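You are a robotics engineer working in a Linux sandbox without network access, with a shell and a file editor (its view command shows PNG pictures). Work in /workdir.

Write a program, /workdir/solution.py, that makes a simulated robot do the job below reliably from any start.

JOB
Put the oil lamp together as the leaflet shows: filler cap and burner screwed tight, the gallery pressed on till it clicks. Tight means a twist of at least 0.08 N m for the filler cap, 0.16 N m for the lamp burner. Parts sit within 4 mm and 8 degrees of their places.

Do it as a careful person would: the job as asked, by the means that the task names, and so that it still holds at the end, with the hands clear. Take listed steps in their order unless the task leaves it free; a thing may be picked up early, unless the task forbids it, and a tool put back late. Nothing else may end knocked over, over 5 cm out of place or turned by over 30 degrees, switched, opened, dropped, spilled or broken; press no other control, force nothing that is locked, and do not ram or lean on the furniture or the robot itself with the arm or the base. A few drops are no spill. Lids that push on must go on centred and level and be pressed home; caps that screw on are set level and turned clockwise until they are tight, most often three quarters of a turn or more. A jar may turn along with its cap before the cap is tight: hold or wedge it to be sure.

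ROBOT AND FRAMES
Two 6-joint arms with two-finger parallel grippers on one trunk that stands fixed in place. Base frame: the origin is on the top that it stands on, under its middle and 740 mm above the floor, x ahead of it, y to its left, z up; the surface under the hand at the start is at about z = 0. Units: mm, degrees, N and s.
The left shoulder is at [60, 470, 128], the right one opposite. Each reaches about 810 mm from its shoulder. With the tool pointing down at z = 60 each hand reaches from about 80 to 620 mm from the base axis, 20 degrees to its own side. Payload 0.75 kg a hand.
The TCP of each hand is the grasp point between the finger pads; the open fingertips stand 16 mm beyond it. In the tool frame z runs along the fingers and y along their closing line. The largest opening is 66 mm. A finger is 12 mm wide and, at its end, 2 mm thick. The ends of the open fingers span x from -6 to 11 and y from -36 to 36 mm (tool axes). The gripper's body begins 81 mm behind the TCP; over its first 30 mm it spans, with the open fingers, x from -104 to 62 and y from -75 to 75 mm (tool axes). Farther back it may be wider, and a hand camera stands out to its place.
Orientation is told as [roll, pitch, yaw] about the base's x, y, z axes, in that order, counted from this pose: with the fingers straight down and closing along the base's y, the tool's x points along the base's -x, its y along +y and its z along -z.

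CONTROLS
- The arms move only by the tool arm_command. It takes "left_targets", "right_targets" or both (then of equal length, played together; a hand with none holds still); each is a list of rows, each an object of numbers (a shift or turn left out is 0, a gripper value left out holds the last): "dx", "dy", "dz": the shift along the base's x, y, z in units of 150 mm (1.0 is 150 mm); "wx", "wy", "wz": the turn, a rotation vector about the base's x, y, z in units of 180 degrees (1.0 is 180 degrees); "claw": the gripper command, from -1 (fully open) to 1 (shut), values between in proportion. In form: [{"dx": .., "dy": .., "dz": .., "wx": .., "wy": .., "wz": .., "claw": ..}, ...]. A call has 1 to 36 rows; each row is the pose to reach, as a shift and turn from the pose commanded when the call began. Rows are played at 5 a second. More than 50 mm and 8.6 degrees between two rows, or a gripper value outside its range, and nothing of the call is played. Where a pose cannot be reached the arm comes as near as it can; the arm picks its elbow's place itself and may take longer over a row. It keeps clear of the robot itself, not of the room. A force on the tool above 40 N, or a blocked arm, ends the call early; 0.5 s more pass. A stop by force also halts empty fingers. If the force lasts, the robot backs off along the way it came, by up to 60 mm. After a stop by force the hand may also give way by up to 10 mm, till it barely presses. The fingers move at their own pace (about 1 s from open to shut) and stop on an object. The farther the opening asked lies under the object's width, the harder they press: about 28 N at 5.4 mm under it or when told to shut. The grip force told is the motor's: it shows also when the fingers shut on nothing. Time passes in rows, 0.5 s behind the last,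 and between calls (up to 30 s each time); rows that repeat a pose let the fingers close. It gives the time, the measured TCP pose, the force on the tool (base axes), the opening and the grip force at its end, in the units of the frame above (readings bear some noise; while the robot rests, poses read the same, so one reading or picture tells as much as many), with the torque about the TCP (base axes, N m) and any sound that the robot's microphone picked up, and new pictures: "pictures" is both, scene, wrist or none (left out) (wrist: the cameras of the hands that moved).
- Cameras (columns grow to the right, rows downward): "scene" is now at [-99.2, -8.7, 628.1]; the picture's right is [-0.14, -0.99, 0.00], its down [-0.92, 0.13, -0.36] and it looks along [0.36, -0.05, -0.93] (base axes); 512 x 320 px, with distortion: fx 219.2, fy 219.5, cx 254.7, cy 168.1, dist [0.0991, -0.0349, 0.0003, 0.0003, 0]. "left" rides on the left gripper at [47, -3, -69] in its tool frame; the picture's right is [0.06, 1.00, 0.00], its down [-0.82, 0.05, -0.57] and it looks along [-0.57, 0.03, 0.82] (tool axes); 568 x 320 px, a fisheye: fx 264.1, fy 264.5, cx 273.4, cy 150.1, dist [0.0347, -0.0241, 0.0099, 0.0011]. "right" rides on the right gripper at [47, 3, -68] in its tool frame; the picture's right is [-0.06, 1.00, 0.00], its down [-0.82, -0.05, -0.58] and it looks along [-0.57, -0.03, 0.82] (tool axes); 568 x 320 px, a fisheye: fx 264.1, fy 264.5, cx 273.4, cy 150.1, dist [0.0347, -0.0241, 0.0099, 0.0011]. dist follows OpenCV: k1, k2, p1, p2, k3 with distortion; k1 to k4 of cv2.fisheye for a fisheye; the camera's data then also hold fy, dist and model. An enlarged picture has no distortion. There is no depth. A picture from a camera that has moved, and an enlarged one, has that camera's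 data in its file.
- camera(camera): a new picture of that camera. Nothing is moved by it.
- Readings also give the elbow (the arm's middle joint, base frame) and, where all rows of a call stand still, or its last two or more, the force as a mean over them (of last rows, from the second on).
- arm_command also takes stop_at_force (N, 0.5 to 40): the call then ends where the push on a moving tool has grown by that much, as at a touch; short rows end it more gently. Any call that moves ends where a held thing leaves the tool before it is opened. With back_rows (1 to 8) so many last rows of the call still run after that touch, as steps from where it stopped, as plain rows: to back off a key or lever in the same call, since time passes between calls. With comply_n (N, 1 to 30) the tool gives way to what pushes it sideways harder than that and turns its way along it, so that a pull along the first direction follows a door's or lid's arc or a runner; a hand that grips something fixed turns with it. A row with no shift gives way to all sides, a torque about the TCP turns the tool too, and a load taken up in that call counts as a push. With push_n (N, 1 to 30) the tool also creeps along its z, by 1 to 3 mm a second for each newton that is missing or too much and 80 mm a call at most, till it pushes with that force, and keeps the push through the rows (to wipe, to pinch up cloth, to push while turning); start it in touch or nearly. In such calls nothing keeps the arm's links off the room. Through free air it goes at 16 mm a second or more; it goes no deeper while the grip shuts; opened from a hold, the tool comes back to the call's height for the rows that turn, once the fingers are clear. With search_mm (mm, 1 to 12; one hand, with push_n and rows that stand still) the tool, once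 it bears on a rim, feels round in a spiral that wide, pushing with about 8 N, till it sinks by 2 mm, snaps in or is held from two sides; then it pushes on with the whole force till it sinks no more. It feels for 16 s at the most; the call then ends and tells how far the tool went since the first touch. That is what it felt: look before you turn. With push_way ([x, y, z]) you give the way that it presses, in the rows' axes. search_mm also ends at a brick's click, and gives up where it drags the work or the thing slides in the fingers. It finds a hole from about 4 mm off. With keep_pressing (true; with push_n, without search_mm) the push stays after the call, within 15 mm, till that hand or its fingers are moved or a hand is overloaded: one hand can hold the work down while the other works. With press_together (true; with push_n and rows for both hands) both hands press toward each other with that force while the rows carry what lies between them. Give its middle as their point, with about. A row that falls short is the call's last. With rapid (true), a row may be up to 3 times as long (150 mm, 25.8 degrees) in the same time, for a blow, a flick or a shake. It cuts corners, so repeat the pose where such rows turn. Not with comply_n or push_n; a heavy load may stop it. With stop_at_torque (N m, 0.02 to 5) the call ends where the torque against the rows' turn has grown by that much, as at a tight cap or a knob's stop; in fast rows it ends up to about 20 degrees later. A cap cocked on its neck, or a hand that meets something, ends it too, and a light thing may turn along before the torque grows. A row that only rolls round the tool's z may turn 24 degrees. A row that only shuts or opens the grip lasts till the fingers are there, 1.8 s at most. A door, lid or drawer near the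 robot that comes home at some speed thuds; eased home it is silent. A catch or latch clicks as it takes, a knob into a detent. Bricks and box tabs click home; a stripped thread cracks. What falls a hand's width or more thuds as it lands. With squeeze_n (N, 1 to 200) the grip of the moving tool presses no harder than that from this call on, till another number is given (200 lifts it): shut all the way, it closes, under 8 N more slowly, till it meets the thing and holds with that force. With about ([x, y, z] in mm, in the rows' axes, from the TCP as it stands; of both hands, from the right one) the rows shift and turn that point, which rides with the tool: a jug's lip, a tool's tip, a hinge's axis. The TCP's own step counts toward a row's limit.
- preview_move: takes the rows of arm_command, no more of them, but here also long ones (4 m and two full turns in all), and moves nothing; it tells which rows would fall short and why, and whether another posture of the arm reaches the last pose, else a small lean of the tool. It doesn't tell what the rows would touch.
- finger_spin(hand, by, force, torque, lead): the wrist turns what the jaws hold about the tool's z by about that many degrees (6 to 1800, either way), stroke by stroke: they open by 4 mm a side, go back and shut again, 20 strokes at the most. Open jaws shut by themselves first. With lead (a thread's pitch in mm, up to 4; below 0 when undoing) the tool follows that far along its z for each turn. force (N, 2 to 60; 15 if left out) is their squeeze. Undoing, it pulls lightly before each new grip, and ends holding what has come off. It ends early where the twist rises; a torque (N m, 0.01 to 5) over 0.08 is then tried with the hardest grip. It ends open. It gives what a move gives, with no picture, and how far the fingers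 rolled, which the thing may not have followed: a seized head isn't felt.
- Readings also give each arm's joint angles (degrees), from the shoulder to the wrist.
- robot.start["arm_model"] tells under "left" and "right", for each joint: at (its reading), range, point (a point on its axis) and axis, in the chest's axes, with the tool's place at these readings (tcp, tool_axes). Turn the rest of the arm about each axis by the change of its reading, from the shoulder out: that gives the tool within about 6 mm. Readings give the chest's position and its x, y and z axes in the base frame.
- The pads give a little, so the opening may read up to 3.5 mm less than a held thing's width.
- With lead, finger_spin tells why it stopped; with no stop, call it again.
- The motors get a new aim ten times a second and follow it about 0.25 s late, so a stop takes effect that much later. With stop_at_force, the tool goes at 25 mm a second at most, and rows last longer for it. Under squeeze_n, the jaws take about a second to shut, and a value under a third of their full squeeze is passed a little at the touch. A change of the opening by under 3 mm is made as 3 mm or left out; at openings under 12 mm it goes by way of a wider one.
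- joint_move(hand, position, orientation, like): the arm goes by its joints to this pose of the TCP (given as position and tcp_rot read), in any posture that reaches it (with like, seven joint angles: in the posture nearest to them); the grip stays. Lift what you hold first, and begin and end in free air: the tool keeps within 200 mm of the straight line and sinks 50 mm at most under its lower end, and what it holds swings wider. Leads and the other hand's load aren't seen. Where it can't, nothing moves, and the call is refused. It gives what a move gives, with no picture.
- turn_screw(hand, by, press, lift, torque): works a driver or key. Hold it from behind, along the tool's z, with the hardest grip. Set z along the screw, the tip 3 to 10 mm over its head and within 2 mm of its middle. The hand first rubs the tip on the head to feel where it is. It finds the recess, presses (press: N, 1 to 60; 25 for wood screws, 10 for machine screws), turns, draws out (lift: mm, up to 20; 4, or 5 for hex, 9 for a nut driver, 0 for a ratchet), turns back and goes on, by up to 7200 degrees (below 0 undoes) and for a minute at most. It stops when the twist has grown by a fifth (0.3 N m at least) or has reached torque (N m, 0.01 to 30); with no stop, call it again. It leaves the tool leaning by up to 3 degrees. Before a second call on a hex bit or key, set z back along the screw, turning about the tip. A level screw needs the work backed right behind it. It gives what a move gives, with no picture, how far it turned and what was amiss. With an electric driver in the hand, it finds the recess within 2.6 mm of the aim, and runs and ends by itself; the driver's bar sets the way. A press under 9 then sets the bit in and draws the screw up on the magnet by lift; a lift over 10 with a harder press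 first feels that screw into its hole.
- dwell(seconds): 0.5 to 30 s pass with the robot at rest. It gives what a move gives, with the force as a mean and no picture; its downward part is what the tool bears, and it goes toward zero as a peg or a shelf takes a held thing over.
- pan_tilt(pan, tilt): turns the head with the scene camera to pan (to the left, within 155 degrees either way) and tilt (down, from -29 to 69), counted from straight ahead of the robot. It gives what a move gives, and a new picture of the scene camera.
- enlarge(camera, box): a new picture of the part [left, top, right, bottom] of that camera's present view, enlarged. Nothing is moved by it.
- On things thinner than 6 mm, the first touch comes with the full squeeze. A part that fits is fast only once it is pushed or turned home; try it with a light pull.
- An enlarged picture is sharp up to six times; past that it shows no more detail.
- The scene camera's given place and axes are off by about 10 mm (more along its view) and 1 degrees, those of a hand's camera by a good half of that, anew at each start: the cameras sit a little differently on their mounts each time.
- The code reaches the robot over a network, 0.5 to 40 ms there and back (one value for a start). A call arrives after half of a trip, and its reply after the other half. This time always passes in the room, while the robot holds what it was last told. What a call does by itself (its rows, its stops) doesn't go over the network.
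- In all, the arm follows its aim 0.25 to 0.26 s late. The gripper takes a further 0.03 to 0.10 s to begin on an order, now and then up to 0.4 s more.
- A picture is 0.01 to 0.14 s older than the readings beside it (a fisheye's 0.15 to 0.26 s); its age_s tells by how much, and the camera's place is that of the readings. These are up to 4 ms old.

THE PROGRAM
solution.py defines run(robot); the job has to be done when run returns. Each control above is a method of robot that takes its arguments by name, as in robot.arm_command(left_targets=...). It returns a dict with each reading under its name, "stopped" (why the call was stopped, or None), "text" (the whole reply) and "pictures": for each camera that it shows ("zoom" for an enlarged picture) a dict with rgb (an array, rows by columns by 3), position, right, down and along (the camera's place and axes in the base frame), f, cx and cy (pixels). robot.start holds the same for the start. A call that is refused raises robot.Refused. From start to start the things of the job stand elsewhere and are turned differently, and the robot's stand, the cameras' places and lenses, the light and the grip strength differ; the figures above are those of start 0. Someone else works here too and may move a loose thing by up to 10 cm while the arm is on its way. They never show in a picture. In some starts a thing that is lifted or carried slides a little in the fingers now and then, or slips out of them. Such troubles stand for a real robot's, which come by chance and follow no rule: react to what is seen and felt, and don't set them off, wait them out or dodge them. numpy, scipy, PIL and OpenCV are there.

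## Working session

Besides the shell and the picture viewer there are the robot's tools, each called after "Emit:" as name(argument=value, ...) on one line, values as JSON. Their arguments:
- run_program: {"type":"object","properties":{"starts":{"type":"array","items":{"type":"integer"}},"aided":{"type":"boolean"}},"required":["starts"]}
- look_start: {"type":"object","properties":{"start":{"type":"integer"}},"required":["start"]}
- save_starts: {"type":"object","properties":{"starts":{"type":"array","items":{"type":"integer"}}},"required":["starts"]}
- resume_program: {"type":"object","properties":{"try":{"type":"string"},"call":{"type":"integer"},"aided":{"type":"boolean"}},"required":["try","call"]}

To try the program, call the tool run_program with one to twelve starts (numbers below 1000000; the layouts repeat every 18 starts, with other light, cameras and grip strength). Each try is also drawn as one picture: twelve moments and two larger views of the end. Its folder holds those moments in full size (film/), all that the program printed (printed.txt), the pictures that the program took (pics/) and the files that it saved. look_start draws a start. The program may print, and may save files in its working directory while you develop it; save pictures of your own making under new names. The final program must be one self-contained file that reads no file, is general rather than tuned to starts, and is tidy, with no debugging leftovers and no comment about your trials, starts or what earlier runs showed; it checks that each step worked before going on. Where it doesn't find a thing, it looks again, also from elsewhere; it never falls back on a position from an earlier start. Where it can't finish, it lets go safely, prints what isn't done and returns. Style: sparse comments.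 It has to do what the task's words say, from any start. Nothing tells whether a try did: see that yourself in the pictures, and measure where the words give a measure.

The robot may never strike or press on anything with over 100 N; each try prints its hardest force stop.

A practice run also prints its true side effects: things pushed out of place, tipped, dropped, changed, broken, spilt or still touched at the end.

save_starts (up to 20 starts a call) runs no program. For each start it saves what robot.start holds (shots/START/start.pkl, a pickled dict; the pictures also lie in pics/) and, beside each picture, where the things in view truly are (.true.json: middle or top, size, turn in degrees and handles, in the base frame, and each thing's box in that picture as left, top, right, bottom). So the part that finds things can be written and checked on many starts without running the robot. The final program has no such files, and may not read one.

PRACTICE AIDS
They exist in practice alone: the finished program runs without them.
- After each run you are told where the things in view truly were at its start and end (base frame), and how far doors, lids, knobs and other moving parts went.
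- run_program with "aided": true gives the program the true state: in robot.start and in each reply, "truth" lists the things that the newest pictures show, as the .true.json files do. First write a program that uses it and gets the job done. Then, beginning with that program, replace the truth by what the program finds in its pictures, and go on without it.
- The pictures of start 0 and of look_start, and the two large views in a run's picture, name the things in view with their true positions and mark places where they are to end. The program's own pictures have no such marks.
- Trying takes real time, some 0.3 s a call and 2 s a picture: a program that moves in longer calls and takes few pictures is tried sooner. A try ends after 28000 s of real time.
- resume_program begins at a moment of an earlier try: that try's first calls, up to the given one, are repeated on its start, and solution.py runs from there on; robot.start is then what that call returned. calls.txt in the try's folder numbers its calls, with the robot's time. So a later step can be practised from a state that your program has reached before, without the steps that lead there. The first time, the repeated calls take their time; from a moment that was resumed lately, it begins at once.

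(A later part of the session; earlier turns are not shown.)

```bash
cd /workdir && cat src/10_geom.py src/20_arm.py
```

```text
import cv2
import numpy as np
from scipy.spatial.transform import Rotation

X, Y, Z = np.eye(3)
DOWN = np.diag([-1.0, 1.0, -1.0])


def norm(v):
    return float(np.linalg.norm(v))


def unit(v):
    v = np.asarray(v, float)
    return v / np.maximum(np.linalg.norm(v, axis=-1, keepdims=True), 1e-9)


def wrap(a):
    return (np.asarray(a) + 180.0) % 360.0 - 180.0


def rot(v):
    """Matrix of a rotation vector given in degrees."""
    return cv2.Rodrigues(np.radians(np.asarray(v, float)))[0]


def unrot(R):
    return np.degrees(Rotation.from_matrix(R).as_rotvec())


def angle(a, b):
    return float(np.degrees(np.arctan2(norm(np.cross(a, b)), np.dot(a, b))))


def bearing(v):
    return float(np.degrees(np.arctan2(v[1], v[0])))


def heading(a):
    return np.array([np.cos(np.radians(a)), np.sin(np.radians(a)), 0.0])


def swing(a, b):
    """The shortest rotation that takes direction a to direction b."""
    axis = np.cross(a, b)
    if norm(axis) < 1e-9:
        axis = np.cross(a, X if abs(unit(a)[0]) < 0.9 else Y)
    return rot(unit(axis) * angle(a, b))


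class Pose:
    def __init__(self, p=(0, 0, 0), R=None):
        self.p = np.array(p, float)
        self.R = np.eye(3) if R is None else np.array(R, float)

    def __matmul__(self, other):
        if isinstance(other, Pose):
            return Pose(self.p + self.R @ other.p, self.R @ other.R)
        return np.asarray(other, float) @ self.R.T + self.p

    @property
    def inv(self):
        return Pose(-self.R.T @ self.p, self.R.T)

    @property
    def axis(self):
        return self.R[:, 2]

    def shifted(self, d):
        return Pose(self.p + d, self.R)

    def turned(self, R, about):
        return Pose(about + R @ (self.p - about), R @ self.R)

    def nudged(self, d):
        """Shift by d[:3] and turn by d[3:], both in the parent's axes."""
        return Pose(self.p + d[:3], rot(d[3:]) @ self.R)

    def offset_to(self, other):
        return np.r_[other.p - self.p, unrot(other.R @ self.R.T)]


# ---------------------------------------------------------------- arms

SIDES = {"left": 1, "right": -1}
UPPER = np.array([60.0, 0.0, 300.0])
FOREARM, HAND = 300.0, 200.0
LIMITS = np.array([[-150, 150], [-60, 70], [13, 172], [-175, 175], [12, 126], [-175, 175]], float)
FULL_OPEN = 66.0


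def about(axis, degrees):
    """Rotations about one coordinate axis, for any number of angles."""
    a = np.radians(degrees)
    i, j = (axis + 1) % 3, (axis + 2) % 3
    R = np.zeros(np.shape(a) + (3, 3))
    R[..., axis, axis] = 1
    R[..., i, i] = R[..., j, j] = np.cos(a)
    R[..., j, i] = np.sin(a)
    R[..., i, j] = -np.sin(a)
    return R


def links(side, q):
    """TCP, tool axes, joint points and joint axes, from the shoulder."""
    q = np.moveaxis(np.asarray(q, float), -1, 0)
    waist = about(2, -side * q[0])
    elbow = waist @ about(1, q[1]) @ UPPER
    fore = waist @ about(1, q[1] + q[2]) @ about(2, -side * q[3])
    wrist = elbow + FOREARM * fore[..., 2]
    R = fore @ about(1, q[4]) @ about(2, -side * q[5])
    points = np.stack([0 * elbow, 0 * elbow, elbow, wrist, wrist, wrist], -2)
    axes = np.stack([-side * waist[..., 2], waist[..., 1], waist[..., 1],
                     -side * fore[..., 2], fore[..., 1], -side * R[..., 2]], -2)
    return wrist + HAND * R[..., 2], R, points, axes


def forward(side, q):
    return Pose(*links(side, q)[:2])


def inverse(side, p, R):
    """Joint angles for TCP poses given from the shoulder; NaN where out of reach."""
    w = p - HAND * R[..., 2]
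    waist = np.degrees(np.arctan2(w[..., 1], w[..., 0]))
    upper, crook = norm(UPPER), np.degrees(np.arctan2(UPPER[0], UPPER[2]))
    c = ((w * w).sum(-1) - upper ** 2 - FOREARM ** 2) / (2 * upper * FOREARM)
    bend = np.arccos(np.where(np.abs(c) < 1, c, np.nan))
    lean = np.degrees(np.arctan2(np.hypot(w[..., 0], w[..., 1]), w[..., 2])
                      - np.arctan2(FOREARM * np.sin(bend), upper + FOREARM * c))
    bend = np.degrees(bend)
    M = np.swapaxes(about(2, waist) @ about(1, lean + bend), -1, -2) @ R
    twist = np.degrees(np.arctan2(M[..., 1, 2], M[..., 0, 2]))
    pitch = np.degrees(np.arccos(np.clip(M[..., 2, 2], -1, 1)))
    roll = np.degrees(np.arctan2(M[..., 2, 1], -M[..., 2, 0]))
    return np.stack([-side * waist, lean - crook, bend + crook, -side * twist, pitch, -side * roll], -1)


def slack(q):
    """Degrees left to the nearest joint limit."""
    return np.nan_to_num(np.minimum(q - LIMITS[:, 0], LIMITS[:, 1] - q).min(-1), nan=-99.0)


class Arm:
    """Plays joint paths as rows, leading each joint by its sag and its friction."""

    def __init__(self, link, name):
        self.link, self.name, self.side = link, name, SIDES[name]
        model = link.state["arm_model"][name]
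        self.shoulder = np.array(link.state["chest position"]) + model["point"][1]
        self.lead = np.zeros(6)
        self.load = 0.0

    def reading(self, key):
        return np.array(self.link.state[f"{self.name}_{key}"], float)

    @property
    def opening(self):
        return float(self.reading("opening"))

    @property
    def pose(self):
        R = Rotation.from_euler("xyz", self.reading("tcp_rot"), degrees=True).as_matrix()
        return Pose(self.reading("position"), R @ DOWN)

    @property
    def q(self):
        return self.joints_at(self.pose)

    def joints_at(self, pose):
        coarse = np.delete(self.reading("joint angles"), 2)
        fine = inverse(self.side, pose.p - self.shoulder, pose.R)
        return fine if np.all(np.abs(fine - coarse) < 3) else coarse

    def give(self, q):
        """Sag and half the friction band of each joint, in degrees."""
        tcp, _, points, axes = links(self.side, q)
        out = np.cross(axes[1], Z)
        elbow, wrist, tip = points[2] @ out, points[3] @ out, tcp @ out
        weight = 0.0098 * self.load
        at_elbow = 0.0115 * (wrist - elbow) + 0.003 * (tip - wrist) + weight * (tip - elbow)
        at_shoulder = at_elbow + (0.0188 + weight) * elbow
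        sag = np.array([0, -0.2 * at_shoulder, -0.12 * at_elbow, 0, 0, 0])
        return sag, np.array([0.12, 0.38 + 0.09 * abs(at_shoulder), 0.35, 0.18, 0.22, 0.17])

    def play(self, path, hold=2, opening=None, **options):
        """Follow joint angles, one set a row. Returns why it stopped, if it did."""
        before = last = self.q
        aim = before + self.give(before)[0] + self.lead
        lead, way, aims = self.lead, np.zeros(6), []
        for q in path:
            sag, band = self.give(q)
            moving = np.abs(q - last) > 0.04
            way = np.where(moving, np.sign(q - last), way)
            last = np.where(moving, q, last)
            lead = np.where(way != 0, way * band, lead)
            aims.append(q + sag + lead)
        poses = self.spaced([forward(self.side, a) for a in [aim] + aims])
        poses += poses[-1:] * hold
        while len(poses) > 1:
            n = 36 if max(norm(poses[0].offset_to(p)[3:]) for p in poses[:37]) < 170 else 18
            stopped = self.send([poses[0].offset_to(p) for p in poses[1:n + 1]], opening, **options)
            if stopped:
                return stopped
            poses = poses[n:]
        sag, band = self.give(self.q)
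        slid = (way != 0) & ((np.abs(self.q - before) > 0.25) | (np.abs(self.q - path[-1]) < 0.05))
        self.lead = np.where(slid, way * band, np.clip(aims[-1] - sag - self.q, -band, band))
        return None

    @staticmethod
    def spaced(poses):
        out = poses[:1]
        for a, b in zip(poses, poses[1:]):
            d = a.offset_to(b)
            n = int(max(norm(d[:3]) / 49, norm(d[3:]) / 8.4)) + 1
            out += [a.nudged(d * (i + 1) / n) for i in range(n)]
        return out

    def send(self, steps, opening=None, **options):
        rows = [dict(zip(("dx", "dy", "dz", "wx", "wy", "wz"), map(float, np.r_[d[:3] / 150, d[3:] / 180])))
                for d in steps]
        if opening is not None:
            for row in rows:
                row["claw"] = float(np.clip(1 - 2 * opening / FULL_OPEN, -1, 1))
        reply = self.link.call("arm_command", **{f"{self.name}_targets": rows}, **options)
        if reply["stopped"] or "push_n" in options:
            self.lead = np.zeros(6)
        return reply["stopped"]

    def jaws(self, opening, **options):
        return self.send([np.zeros(6)] * 2, opening, **options)

    def paced(self, path, speed=40.0):
        """Resample a dense joint path into rows that start and end gently."""
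        path = np.vstack([self.q, path])
        tcp, R = links(self.side, path)[:2]
        cos = (np.einsum("nij,nij->n", R[1:], R[:-1]) - 1) / 2
        cost = np.maximum.reduce([np.linalg.norm(np.diff(tcp, axis=0), axis=1) / speed,
                                  np.degrees(np.arccos(np.clip(cos, -1, 1))) / min(8.0, speed / 3),
                                  np.abs(np.diff(path, axis=0)).max(1) / 12])
        s = np.r_[0, np.cumsum(cost + 1e-9)]
        n = int(np.ceil(s[-1])) + (2 if s[-1] > 0.5 else 0)
        pace = np.minimum(1, 0.35 * np.minimum(np.arange(n) + 1, n - np.arange(n)))
        at = np.cumsum(pace) / pace.sum() * s[-1]
        return np.stack([np.interp(at, s, column) for column in path.T], 1)


class Link:
    """The robot, and its latest readings."""

    def __init__(self, robot):
        self.robot = robot
        self.state = dict(robot.start)

    def call(self, control, **arguments):
        reply = getattr(self.robot, control)(**arguments)
        self.state.update({k: v for k, v in reply.items() if k != "pictures"})
        return reply
```

```bash
cd /workdir && cat src/30_vision.py src/35_parts.py
```

```text
# ---------------------------------------------------------------- shapes and pictures

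class Lathe:
    """A solid of revolution, from its (radius, height) profile."""

    def __init__(self, profile, at=(0, 0, 0), glass=False):
        self.a = np.array(profile, float)
        self.b = np.roll(self.a, -1, 0)
        along = unit(self.b - self.a)
        self.n = np.c_[along[:, 1], -along[:, 0]]
        self.crease = (self.n * np.roll(self.n, 1, 0)).sum(1) < 0.82
        self.at, self.glass = np.array(at, float), glass

    def edges(self, eye, step):
        """Points, tangents and whether on the outline, of what may show as edges from eye."""
        eye = eye - self.at
        rho, facing = max(np.hypot(*eye[:2]), 1e-6), np.arctan2(eye[1], eye[0])
        found = []
        for i, (r, z) in enumerate(self.a):
            n = self.n[i]
            if r > 0:
                count = int(np.clip(2 * np.pi * r / step, 16, 110))
                phi = (np.arange(count) + 0.37 * i) * 2 * np.pi / count
                one, two = [m[0] * (rho * np.cos(phi - facing) - r) + m[1] * (eye[2] - z) > 0
                            for m in (self.n[i - 1], n)]
                keep = (one != two) | (self.crease[i] & (one | self.glass))
                out = unit(n + self.n[i - 1])
                found += [(r, z, p, 0, 0, 1, *out, o) for p, o in zip(phi[keep], (one != two)[keep])]
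            cos = (r - n[1] * (eye[2] - z) / n[0]) / rho if n[0] > 0.05 else 1
            if abs(cos) < 1:
                d = self.b[i] - self.a[i]
                count = int(norm(d) / step + 0.6)
                found += [(*(self.a[i] + d * (j + 0.5) / count), facing + sign * np.arccos(cos), *unit(d), 0, *n, 1)
                          for j in range(count) for sign in (1, -1)]
        r, z, phi, dr, dz, round_, nr, nz, outline = np.array(found).T[:, :, None]
        radial, level = np.c_[np.cos(phi), np.sin(phi), 0 * phi], np.c_[-np.sin(phi), np.cos(phi), 0 * phi]
        return self.at + r * radial + z * Z, dr * radial + dz * Z + round_ * level, nr * radial + nz * Z, outline[:, 0]

    def hides(self, points, eye):
        if self.glass:
            return np.zeros(len(points), bool)
        P, D = points - self.at, unit(eye - points)
        nr, nz = self.n.T
        u, v = (self.n * self.a).sum(1) - nz * P[:, 2:], -nz * D[:, 2:]
        A = nr ** 2 * (D[:, :2] ** 2).sum(1)[:, None] - v * v
        B = nr ** 2 * (P[:, :2] * D[:, :2]).sum(1)[:, None] - u * v
        C = nr ** 2 * (P[:, :2] ** 2).sum(1)[:, None] - u * u
        A = np.where(np.abs(A) < 1e-12, 1e-12, A)
        root = np.sqrt(np.maximum(B * B - A * C, 0))
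        d = self.b - self.a
        hidden = np.zeros(len(P), bool)
        for t in ((root - B) / A, (-root - B) / A):
            Q = P[:, None] + t[..., None] * D[:, None]
            r, z = np.hypot(Q[..., 0], Q[..., 1]) - self.a[:, 0], Q[..., 2] - self.a[:, 1]
            f = (r * d[:, 0] + z * d[:, 1]) / (d * d).sum(1)
            hidden |= ((t > 1.0) & (t < norm(eye - self.at) + 100) & (f >= 0) & (f <= 1)
                       & (np.abs(r * nr + z * nz) < 0.05)).any(1)
        return hidden


class Lines:
    """Straight edges."""

    def __init__(self, *segments):
        self.segments = np.array(segments, float)

    def edges(self, eye, step):
        rows = [np.r_[a + (b - a) * (j + 0.5) / n, unit(b - a)]
                for a, b in self.segments for n in [max(2, int(norm(b - a) / step))] for j in range(n)]
        rows = np.array(rows)
        return rows[:, :3], rows[:, 3:], unit(eye - rows[:, :3]), np.ones(len(rows))

    def hides(self, points, eye):
        return np.zeros(len(points), bool)


def finger_edges(opening):
    outline = [((7.8, 0, 14.5), (-0.9, 0, 14.5)), ((-1.7, 0, 13), (-10, 0, -35)), ((9.3, 0, -25), (15, 0, -45))]
    return Lines(*[[(x, side * (opening / 2 + y), z) for x, y, z in ends] for ends in outline for side in (1, -1)])


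def behind_fingers(points, eye, opening):
    """Whether a finger stands between eye and points, all in the tool's frame."""
    hidden = np.zeros(len(points), bool)
    for side in (1, -1):
        normals = np.array([[0, 0, 1], [1, 0, 0.3], [-1, 0, 0.18], [0, -side, 0], [0, side, 0.36], [0, 0, -1]])
        limits = np.array([15.5, 13.8, 5.0, 0.3 - opening / 2, opening / 2 + 8.5, 85])
        start, rate = points @ normals.T - limits, (eye - points) @ normals.T
        t = -start / np.where(np.abs(rate) < 1e-9, 1e-9, rate)
        hidden |= np.where(rate < 0, t, 0).max(1) < np.where(rate >= 0, t, 1).min(1)
    return hidden


class View:
    """An undistorted picture and the camera's place as the robot reads it."""

    def __init__(self, camera, data):
        self.camera, self.rgb = camera, np.ascontiguousarray(data["rgb"])
        self.given = camera_pose(data)
        self.f, self.centre = data["f"], np.array([data["cx"], data["cy"]])
        self.size = np.array(self.rgb.shape[1::-1])
        smooth = cv2.GaussianBlur(self.rgb.astype(np.float32), (0, 0), 0.8)
        self.tint = smooth / (smooth.mean(2, keepdims=True) + 15)
        self.layers = np.dstack([np.sqrt(smooth.mean(2) + 10) * 22, (self.tint[..., 0] - self.tint[..., 2]) * 130,
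                                 (self.tint[..., 1] * 2 - self.tint[..., 0] - self.tint[..., 2]) * 70])
        self._grain = None

    def pixels(self, points):
        return points[..., :2] / np.maximum(points[..., 2:], 1e-3) * self.f + self.centre

    def rays(self, pixels):
        pixels = np.asarray(pixels, float)
        return np.concatenate([(pixels - self.centre) / self.f, np.ones(pixels.shape[:-1] + (1,))], -1)

    def inside(self, pixels, border=3):
        return ((pixels > border) & (pixels < self.size - 1 - border)).all(-1)

    def edges_across(self, pixels, normals, reach):
        """Offsets and strengths of the clearest edges along each normal."""
        d = np.arange(-reach - 1, reach + 1.01, 0.5)
        line = pixels[:, None] + d[:, None] * normals[:, None]
        sideways = np.c_[-normals[:, 1], normals[:, 0]][:, None]
        values = sum(sample(self.layers, line + s * sideways) for s in (-1.5, 0, 1.5)) / 3
        g = np.linalg.norm(values[:, 2:] - values[:, :-2], axis=2)
        low, mid, high = g[:, :-2], g[:, 1:-1], g[:, 2:]
        offset = d[2:-2] + 0.25 * (low - high) / np.minimum(low - 2 * mid + high, -1e-6)
        peak = np.where((mid >= low) & (mid > high), mid, 0)
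        best = np.argsort(-peak, 1)[:, :6]
        peak, offset = np.take_along_axis(peak, best, 1), np.take_along_axis(offset, best, 1)
        return np.where(peak > 0, offset, 0), peak ** 2 / (peak ** 2 + 16)

    def grain(self, blur):
        """Direction of the edges near each pixel, as a vector of twice their angle."""
        if self._grain is None:
            gx, gy = (cv2.Sobel(self.layers, -1, i, 1 - i) / 8 for i in (1, 0))
            xx, xy, yy = gx * gx, gx * gy, gy * gy
            self._grain = 0
            for part in (slice(0, 1), slice(1, 3)):
                a, b, c = (m[..., part].sum(2) for m in (xx, xy, yy))
                self._grain = self._grain + np.dstack([a - c, 2 * b]) / (a + c + 20)[..., None]
        return cv2.GaussianBlur(self._grain, (0, 0), blur)


def camera_pose(data):
    U, _, V = np.linalg.svd(np.array([data["right"], data["down"], data["along"]], float).T)
    return Pose(data["position"], U @ V)


def sample(image, pixels, border=cv2.BORDER_REPLICATE):
    pixels = np.asarray(pixels, np.float32)
    return cv2.remap(image, pixels[..., 0], pixels[..., 1], cv2.INTER_LINEAR, borderMode=border)


# ---------------------------------------------------------------- the parts

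FILLER = np.array([48.0, 0.0, 0.0])
SPOKES = Lines(*[[r * heading(a) + s * heading(a + 90) + 3.3 * Z for r in (23, 51)]
                 for a in (0, 120, 240) for s in (-2.5, 2.5)])
SHAPES = {
    "stand": [Lathe([(0, 0), (80, 0), (80, 5), (72.8, 11), (72, 26), (68.7, 26), (67, 10), (0, 10)])],
    "font": [Lathe([(0, 0), (62, 0), (66, 2.2), (66, 35), (64.8, 38), (19, 45), (19, 60), (14.3, 60), (14.3, 44),
                    (0, 44)])],
    "cap": [Lathe([(0, 0), (12.4, 0), (12.4, 13), (6, 14.5), (0, 15)])],
    "burner": [Lathe([(0, 0), (12.5, 0), (13.8, 1.5), (13.8, 8), (21.8, 8), (21.8, 24), (16, 24), (16, 42),
                      (14.6, 43.5), (7.6, 43.5), (7.6, 67), (6.7, 68), (5, 68), (4.5, 50), (0, 50)])],
    "ring": [Lathe([(52, 0), (63, 0), (63, 12.3), (61.3, 12.3), (59.7, 3.3), (52, 3.3)]),
             Lathe([(16.5, 0), (21.1, 0), (21.1, 10), (16.5, 10)])],
    "wick": [Lathe([(8, 0), (11.1, 0), (11.1, 24.5), (10.5, 25.7), (8, 25.7)])],
    "spreader": [Lathe([(0, 0), (3, 0), (4, 1), (4, 18), (7, 18), (7, 31), (9.5, 31), (9.5, 32.5), (0, 32.5)])],
    "gallery": [Lathe([(16, 0), (23.5, 0), (24.6, 5), (25.4, 10), (25.7, 28), (24, 28), (22.5, 17), (22, 13.2),
                       (12.4, 13.2), (12.4, 10), (16, 10)])],
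    "chimney": [Lathe([(19.5, 0), (21, 0), (21, 17), (22.8, 30), (25, 43), (24.5, 54), (21.7, 66), (18.2, 88),
                       (17.6, 105), (17, 150), (15.2, 150), (16.5, 86), (23.5, 45), (19.5, 16)], glass=True)],
    "shade": [Lathe([(55.7, 0), (58.4, 0), (58.4, 12), (57.7, 23), (56.2, 31), (51.4, 43.5), (47.2, 52), (42, 60),
                     (35.3, 65.5), (30, 69.5), (30, 88), (27, 88), (27, 68), (50, 42)])],
}
RADIUS = {name: max(s.a[:, 0].max() for s in shapes if isinstance(s, Lathe)) for name, shapes in SHAPES.items()}
HEIGHT = {name: max(s.a[:, 1].max() for s in shapes if isinstance(s, Lathe)) for name, shapes in SHAPES.items()}
```

```bash
cd /workdir && cat src/40_belief.py src/50_room.py
```

```text
# ---------------------------------------------------------------- what is where

PLAY = np.array([0.04, 0.06, 0.06, 0.12, 0.12, 0.15])


def twist_columns(points, axes):
    return np.c_[np.cross(points, axes), axes].T * np.pi / 180


class Belief:
    """A Kalman filter over the errors of arms and cameras and the poses of the parts, fed by picture edges."""

    def __init__(self, link, arms):
        self.arms = arms
        self.value, self.parent, self.slot = {}, {}, {}
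        self.P = np.zeros((0, 0))
        self.mount, self.posture = {}, {}
        self.put("head", Pose(), [8, 8, 14, 1, 1, 1])
        for name, arm in arms.items():
            self.mount[name] = arm.pose.inv @ camera_pose(link.robot.start["pictures"][name])
            self.posture[name] = arm.q
            self.put(name + " base", Pose(arm.shoulder), [10, 5, 3, 0.3, 0.3, 0.1])
            self.put(name + " joints", np.zeros(6), [0.5, 0.6, 0.6, 2, 2.5, 3])
            self.put(name + " play", np.zeros(6), PLAY)
            self.put(name + " eye", self.mount[name], [5, 5, 10, 0.6, 0.6, 0.6])
        self.rng = np.random.default_rng(0)

    def put(self, name, value, sigma, parent=None):
        """Start an estimate afresh; sigma is six deviations or a covariance."""
        if name not in self.slot:
            self.slot[name] = slice(len(self.P), len(self.P) + 6)
            self.P = np.pad(self.P, (0, 6))
        s = self.slot[name]
        self.P[s, :] = self.P[:, s] = 0
        self.P[s, s] = np.diag(np.square(sigma)) if np.ndim(sigma) == 1 else sigma
        self.value[name], self.parent[name] = value, parent

    def doubt(self, name, sigma):
        s = self.slot[name]
        self.P[s, s] += np.diag(np.square(sigma)) if np.ndim(sigma) == 1 else sigma

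    def forget(self, name):
        self.value.pop(name, None)

    @property
    def parts(self):
        return [name for name in SHAPES if name in self.value]

    def holder(self, name):
        while name is not None and name not in self.arms:
            name = self.parent[name]
        return name

    def error(self, hand):
        return self.value[hand + " joints"] + self.value[hand + " play"]

    def pose(self, name):
        """Pose of a part or of a hand's tool in the base frame."""
        if name in self.arms:
            return self.value[name + " base"] @ forward(SIDES[name], self.posture[name] + self.error(name))
        parent = self.parent[name]
        return self.value[name] if parent is None else self.pose(parent) @ self.value[name]

    def joints(self, hand, p, R):
        """The readings at which a tool truly has these poses."""
        base = self.value[hand + " base"].inv
        return inverse(SIDES[hand], base @ p, base.R @ R) - self.error(hand)

    def follow(self, hand, q):
        """Take new joint readings; the play in the joints changes as they turn."""
        kept = np.exp(-np.abs(q - self.posture[hand]).max() / 25)
        s = self.slot[hand + " play"]
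        self.value[hand + " play"] = self.value[hand + " play"] * kept
        self.P[s, :] *= kept
        self.P[:, s] *= kept
        self.doubt(hand + " play", PLAY * np.sqrt(1 - kept ** 2))
        self.posture[hand] = q

    def eye(self, camera, given=None):
        return given @ self.value["head"] if camera == "scene" else self.pose(camera) @ self.value[camera + " eye"]

    def block_twists(self, name, frame):
        G = np.zeros((6, len(self.P)))
        origin = frame @ self.value[name].p
        G[:, self.slot[name]] = np.c_[np.r_[frame.R, np.zeros((3, 3))], twist_columns(origin, frame.R.T)]
        return G

    def twists(self, name):
        """How a part or tool moves in the base frame with each number of the state."""
        if name in self.arms:
            base = self.value[name + " base"]
            _, _, points, axes = links(SIDES[name], self.posture[name] + self.error(name))
            G = self.block_twists(name + " base", Pose())
            for block in (" joints", " play"):
                G[:, self.slot[name + block]] = twist_columns(base @ points, axes @ base.R.T)
            return G
        parent = self.parent[name]
        if parent is None:
            return self.block_twists(name, Pose())
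        return self.twists(parent) + self.block_twists(name, self.pose(parent))

    def eye_twists(self, view):
        if view.camera == "scene":
            return self.block_twists("head", view.given)
        return self.twists(view.camera) + self.block_twists(view.camera + " eye", self.pose(view.camera))

    def apply(self, values, step):
        self.value = {name: v.nudged(step[self.slot[name]]) if isinstance(v, Pose) else v + step[self.slot[name]]
                      for name, v in values.items()}

    def hidden(self, points, eye, own):
        hidden = np.zeros(len(points), bool)
        for name in self.parts:
            pose = self.pose(name)
            middle = pose @ (Z * HEIGHT[name] / 2)
            near = (np.linalg.norm(np.cross(unit(eye - points), middle - points), axis=1)
                    < np.hypot(RADIUS[name], HEIGHT[name] / 2) + 2) & ~hidden
            if near.any() and (name == own or own not in self.arms):
                local = pose.inv
                for shape in SHAPES[name]:
                    hidden[near] |= shape.hides(local @ points[near], local @ eye)
        for hand, arm in self.arms.items():
            if own != hand:
                local = self.pose(hand).inv
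                hidden |= behind_fingers(local @ points, local @ eye, arm.opening)
        return hidden

    def outline(self, view, name, spacing=5.0):
        """Visible edge points and tangents of a part, or of a hand's fingers, in its own frame."""
        eye, pose = self.eye(view.camera, view.given), self.pose(name)
        middle = eye.inv @ (pose @ (Z * HEIGHT.get(name, 0) / 2))
        reach = np.hypot(RADIUS.get(name, 50), HEIGHT.get(name, 50) / 2)
        if middle[2] < 25 or not view.inside(view.pixels(middle), -1.5 * reach * view.f / middle[2]):
            return np.zeros((0, 3)), np.zeros((0, 3))
        shapes = [finger_edges(self.arms[name].opening)] if name in self.arms else SHAPES[name]
        step = max(spacing * middle[2] / view.f, reach / 25)
        P, T, out, _ = (np.concatenate(x) for x in zip(*[s.edges(pose.inv @ eye.p, step) for s in shapes]))
        seen = (eye.inv @ pose) @ P
        keep = (seen[:, 2] > 20) & view.inside(view.pixels(seen))
        keep[keep] = ~self.hidden(pose @ (P + 0.2 * out)[keep], eye.p, name)
        if view.camera == "scene":
            keep[keep] = ~self.behind_robot(pose @ P[keep], eye.p)
        return P[keep], T[keep]

    def behind_robot(self, points, eye):
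        return np.zeros(len(points), bool)

    def project(self, view, name, P, T):
        """Pixels, edge normals, scale, and how the pixels move with a twist of the part."""
        eye, pose = self.eye(view.camera, view.given), self.pose(name)
        world = pose @ P
        Q = eye.inv @ world
        pixels, scale = view.pixels(Q), view.f / Q[:, 2]
        D = (np.eye(3)[:2] - (Q[:, :2] / Q[:, 2:])[:, :, None] * Z) * scale[:, None, None] @ eye.R.T
        along = unit(np.einsum("nij,nj->ni", D, T @ pose.R.T))
        return pixels, np.c_[along[:, 1], -along[:, 0]], scale, np.concatenate([D, np.cross(world[:, None], D)], 2)

    def search(self, view, names):
        """Move the estimates, within their doubt, to where the outlines best follow the picture's edges."""
        pixels, doubled, moves, weights = [], [], [], []
        for name in names:
            P, T = self.outline(view, name)
            if len(P) >= 8:
                pick = np.linspace(0, len(P) - 1, min(len(P), max(50, 260 // len(names)))).astype(int)
                u, n, _, D = self.project(view, name, P[pick], T[pick])
                pixels.append(u)
                doubled.append(np.c_[n[:, 0] ** 2 - n[:, 1] ** 2, 2 * n[:, 0] * n[:, 1]])
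                moves.append(D @ (self.twists(name) - self.eye_twists(view)))
                weights.append(np.full(len(u), min(len(P), 150) ** 0.5 / len(u)))
        if not pixels:
            return np.zeros(len(self.P))
        pixels, doubled, moves, weights = map(np.concatenate, (pixels, doubled, moves, weights))
        spread, basis = np.linalg.eigh(self.P)
        root = basis * np.sqrt(np.maximum(spread, 0))
        U, size, V = np.linalg.svd(moves.reshape(-1, len(self.P)) @ root, full_matrices=False)
        shift = size / np.sqrt(len(pixels))
        k = int((shift > 0.7).sum())
        if k == 0:
            return np.zeros(len(self.P))
        modes, shift = U[:, :k] * size[:k], shift[:k]
        crowd = self.rng.normal(size=(int(np.clip(40 * shift[0], 150, 1500)), k)) * 1.3
        crowd[0] = 0
        for blur in np.geomspace(np.clip(shift[0] / 4, 1.5, 4), 1.2, 7):
            at = pixels + (crowd @ modes.T).reshape(len(crowd), -1, 2)
            fit = (sample(view.grain(blur), at, cv2.BORDER_CONSTANT) * doubled).sum(2) @ weights
            best = crowd[np.argsort(0.025 * (crowd ** 2).sum(1) - fit * np.sqrt(blur))[:20]]
            jitter = self.rng.normal(size=(300, k)) * np.minimum(1.2 * blur / shift, 0.6)
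            crowd = np.vstack([best, np.repeat(best, 15, 0) + jitter * self.rng.uniform(0.3, 1.5, (300, 1))])
        return root @ V[:k].T @ best[0]

    def fit(self, view, names, prior, step):
        """Refine a step from the prior. Returns it, the information gained and each part's share of found edges."""
        info, support = np.zeros_like(self.P), {}
        for reach, sigmas in ((7, (3, 2, 1.4)), (4, (1.2, 0.8, 0.7))):
            self.apply(prior, step)
            found = {}
            for name in names:
                P, T = self.outline(view, name)
                if len(P) >= 8:
                    u, n, scale, _ = self.project(view, name, P, T)
                    loose = np.maximum(1, scale / 4)
                    found[name] = (P, T, u, n, loose, *view.edges_across(u, n, int(reach * loose.mean())))
            for sigma in sigmas:
                info, pull, support = np.zeros_like(self.P), np.zeros(len(self.P)), {}
                for name, (P, T, u0, n, loose, offsets, strengths) in found.items():
                    u, _, scale, D = self.project(view, name, P, T)
                    gaps = offsets - ((u - u0) * n).sum(1)[:, None]
                    odds = strengths * np.exp(-0.5 * (gaps / (sigma * loose)[:, None]) ** 2)
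                    gap, odds = gaps[np.arange(len(P)), odds.argmax(1)], odds.max(1)
                    w = odds / (odds + 0.15) / (0.4 ** 2 + (0.15 * scale) ** 2) * min(1, 30 / len(P))
                    J = np.einsum("ni,nij->nj", n, D) @ (self.twists(name) - self.eye_twists(view))
                    info += J.T @ (J * w[:, None])
                    pull += J.T @ (w * (gap + J @ step))
                    support[name] = (float(np.minimum(1, 2 * odds).mean()), len(P))
                step = self.P @ np.linalg.solve(np.eye(len(self.P)) + info @ self.P, pull)
                self.apply(prior, step)
        return step, info, support

    def observe(self, view, names, least=0.4):
        """Update from a picture. Returns the share of edges found for each part that was in view."""
        for hand, arm in self.arms.items():
            self.follow(hand, arm.joints_at(view.given @ self.mount[hand].inv) if hand == view.camera else arm.q)
        prior = dict(self.value)
        step, info, support = self.fit(view, names, prior, self.search(view, names))
        shares = {name: share for name, (share, _) in support.items()}
        good = [name for name in support if shares[name] >= least]
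        if good and len(good) < len(support):
            step, info, support = self.fit(view, good, prior, step)
            shares.update({name: share for name, (share, _) in support.items()})
        if good:
            self.P = np.linalg.solve(np.eye(len(self.P)) + self.P @ info, self.P)
            self.P = (self.P + self.P.T) / 2
        else:
            self.value = prior
        return shares


# ---------------------------------------------------------------- keeping clear

def rod(a, b, r0, r1, count):
    return np.linspace(np.r_[a, r0], np.r_[b, r1], count)


def distance_table(shapes):
    """Signed distance to a part over (radius, height), at 0.5 mm."""
    solid = np.zeros((640, 300), np.uint8)
    for shape in shapes:
        if isinstance(shape, Lathe) and not shape.at.any():
            cv2.fillPoly(solid, [np.round((shape.a + [0, 70]) * 2).astype(np.int32)], 1)
    return (cv2.distanceTransform(1 - solid, cv2.DIST_L2, 5) - cv2.distanceTransform(solid, cv2.DIST_L2, 5)) / 2


TABLES = {name: distance_table(shapes) for name, shapes in SHAPES.items()}
PALM = np.vstack([rod((0, -58, -98), (0, 58, -98), 23, 23, 7), rod((0, 0, -125), (0, 0, -200), 30, 34, 4),
                  rod((48, 0, -72), (25, 0, -100), 15, 10, 3),
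                  *[rod((-30, y, -115), (-84, y, -115), 22, 22, 3) for y in (-12, 12)]])
FIXTURES = np.vstack([rod((0, 0, 10), (0, 0, 50), 50, 45, 3), rod((0, 0, 70), (-130, 0, 640), 36, 36, 20),
                      *[rod((60, y, 15), (60, y, 100), 80, 65, 3) for y in (-470, 470)],
                      *[rod((-40, y, 10), (-130, y, 10), 60, 60, 3) for y in (-470, 470)]])


def hand_balls(opening):
    """The gripper as balls (x, y, z, radius) in the tool's frame."""
    y = opening / 2
    finger = np.vstack([rod((-2, y + 1.5, 14.5), (-6, y + 5, -15), 1.5, 4, 6),
                        rod((7, y + 1.5, 14.5), (13, y + 5, -15), 1.5, 4, 6),
                        rod((-2, y + 9, -28), (-3, y + 15, -70), 9, 15, 3),
                        rod((14, y + 9, -28), (16, y + 15, -70), 9, 15, 3)])
    return np.vstack([finger, finger * [1, -1, 1, 1], PALM])


def part_balls(name):
    """Points on a part's outside, in its own frame."""
    profile = SHAPES[name][0].a
    rim = cv2.convexHull(np.vstack([profile, profile * [0, 1]]).astype(np.float32))[:, 0]
    rim = np.vstack([np.linspace(a, b, int(norm(b - a) / 20) + 1, endpoint=False)
                     for a, b in zip(rim, np.roll(rim, -1, 0))])
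    kept = []
    for r, z in rim[np.argsort(-rim[:, 0] + 0.01 * rim[:, 1])]:
        if r > 1 and all(np.hypot(r - a, z - b) > 8 for a, b in kept):
            kept.append((r, z))
    return np.array([np.r_[r * heading(a) + z * Z, 1] for r, z in kept
                     for a in np.linspace(0, 360, int(r / 3) + 6, endpoint=False)])


class Room:
    """Clearances, and paths that keep them."""

    def __init__(self, belief):
        self.belief = belief
        self.furniture = []

    def balls(self, hand, q, opening, carried=()):
        """Centres and radii of an arm's balls at joint readings q; carried is (name, pose in the tool) pairs."""
        B = self.belief
        local = np.vstack([hand_balls(opening)] + [np.c_[pose @ b[:, :3], b[:, 3]]
                                                   for name, pose in carried for b in [part_balls(name)]])
        tcp, R, points, _ = links(SIDES[hand], np.atleast_2d(q) + B.error(hand))
        f = np.linspace(0, 1, 7)[:-1, None]
        elbow, wrist = points[:, None, 2], points[:, None, 3]
        centres = np.concatenate([tcp[:, None] + local[:, :3] @ np.swapaxes(R, 1, 2),
                                  elbow + f * (wrist - elbow), elbow * (1 - f[1:4])], 1)
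        return B.value[hand + " base"] @ centres, np.r_[local[:, 3], [42] * 6, [35] * 3]

    def distance(self, points, skip=(), table=True):
        """Distance from points to the nearest thing, up to 60 mm."""
        B = self.belief
        flat = points.reshape(-1, 3)
        d = np.minimum(60.0, flat[:, 2] if table else np.full(len(flat), 60.0))
        for name in B.parts:
            if name in skip or B.holder(name):
                continue
            local = B.pose(name).inv @ flat
            r = np.hypot(local[:, 0], local[:, 1])
            near = np.flatnonzero((r < RADIUS[name] + 60) & (local[:, 2] > -60) & (local[:, 2] < HEIGHT[name] + 60))
            at = np.round(np.c_[local[near, 2] + 70, r[near]] * 2).astype(int)
            d[near] = np.minimum(d[near], TABLES[name][at[:, 0], at[:, 1]])
        for pose, half in self.furniture:
            out = np.abs(pose.inv @ flat) - half
            d = np.minimum(d, np.linalg.norm(np.maximum(out, 0), axis=1) + np.minimum(out.max(1), 0))
        return d.reshape(points.shape[:-1])

    def clearance(self, hand, q, opening, carried=(), skip=(), table=True):
        """The least clearance of an arm at each set of joint readings."""
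        q = np.atleast_2d(q)
        valid = slack(q) > 0
        out = np.full(len(q), -99.0)
        if not valid.any():
            return out
        centres, radii = self.balls(hand, q[valid], opening, carried)
        d = self.distance(centres, skip, table)
        d = np.where(d < 60, d - radii, 60).min(1)
        other = self.belief.arms["left" if hand == "right" else "right"]
        places, sizes = self.balls(other.name, other.q, other.opening)
        solid = np.vstack([FIXTURES, np.c_[places[0], sizes + 10][sizes > 12]])
        reach, sizes = centres[:, :-4], radii[:-4]
        low, high = reach.min((0, 1)) - 70, reach.max((0, 1)) + 70
        for ball in solid[((solid[:, :3] + solid[:, 3:] > low) & (solid[:, :3] - solid[:, 3:] < high)).all(1)]:
            d = np.minimum(d, (np.linalg.norm(reach - ball[:3], axis=2) - sizes).min(1) - ball[3])
        out[valid] = d
        return out

    def routes(self, hand, start, goal, level):
        """Joint paths from start to goal, the low and direct ones first."""
        side = SIDES[hand]
        (_, R0, a, _), (_, R1, b, _) = links(side, start), links(side, goal)
        ends = np.array([[bearing(w), np.hypot(w[0], w[1]), w[2]] for w in (a[3], b[3])])
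        turn = unrot(R1 @ R0.T)[2] if level else 0
        turn += 360 * round((side * (goal[5] - start[5] - goal[0] + start[0]) - turn) / 360)
        rest = unrot(about(2, -turn) @ R1 @ R0.T)
        t = np.r_[np.zeros(6), np.linspace(0, 1, 41), np.ones(6)]
        R = about(2, turn * t) @ Rotation.from_rotvec(np.radians(rest) * t[:, None]).as_matrix() @ R0
        low = ends[:, 2].min()
        options = [(rise, reach) for rise in (0, 30, 60, 100, 140, 190, 250) for reach in (600, 430, 340, 250)]
        for rise, reach in sorted(options, key=lambda o: o[0] + 0.5 * max(0, ends[:, 1].max() - o[1])):
            up = ends.copy()
            up[:, 2] = np.maximum(up[:, 2], low + rise)
            up[:, 1] = np.minimum(up[:, 1], reach)
            far = np.linalg.norm(ends[:, 1:], axis=1).clip(595, 605)
            up[:, 1] = np.minimum(up[:, 1], np.sqrt(np.maximum(far ** 2 - up[:, 2] ** 2, 1)))
            az, r, z = np.vstack([np.linspace(ends[0], up[0], 7)[:-1], np.linspace(*up, 41),
                                  np.linspace(up[1], ends[1], 7)[1:]]).T
            wrist = np.c_[r * np.cos(np.radians(az)), r * np.sin(np.radians(az)), z]
            path = inverse(side, wrist + HAND * R[..., 2], R)
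            if not level:
                down = path[:, 1] + path[:, 2]
                pitch = start[[1, 2, 4]].sum() * (1 - t) + goal[[1, 2, 4]].sum() * t - down
                path[:, 3:] = start[3:] + t[:, None] * (goal - start)[3:]
                path[:, 4] = np.clip(pitch, min(start[4], goal[4], 20), max(start[4], goal[4], 122))
            if np.all(slack(path) > min(1, slack(start) - 0.5)) and np.abs(np.diff(path, axis=0)).max() < 30:
                yield path

    def route(self, hand, start, goal, opening, carried=(), margin=18.0):
        """The first clear path; one that keeps the load level if there is any."""
        for share in (1.0, 0.4):
            for level in (True, False) if carried else (False, True):
                for path in self.routes(hand, start, goal, level):
                    clear = self.clearance(hand, np.clip(path, LIMITS[:, 0] + 0.01, LIMITS[:, 1] - 0.01),
                                           opening, carried)
                    tcp = links(SIDES[hand], path)[0]
                    steps = np.linalg.norm(np.diff(tcp, axis=0), axis=1) + np.abs(np.diff(path[:, 5]))
                    way = np.r_[0, np.cumsum(steps)]
                    ramp = np.minimum(clear[0] + 0.1 * share * way, clear[-1] + 0.1 * share * (way[-1] - way))
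                    if np.all(clear > np.minimum(margin * share, ramp) - 2):
                        return path
        return None
```

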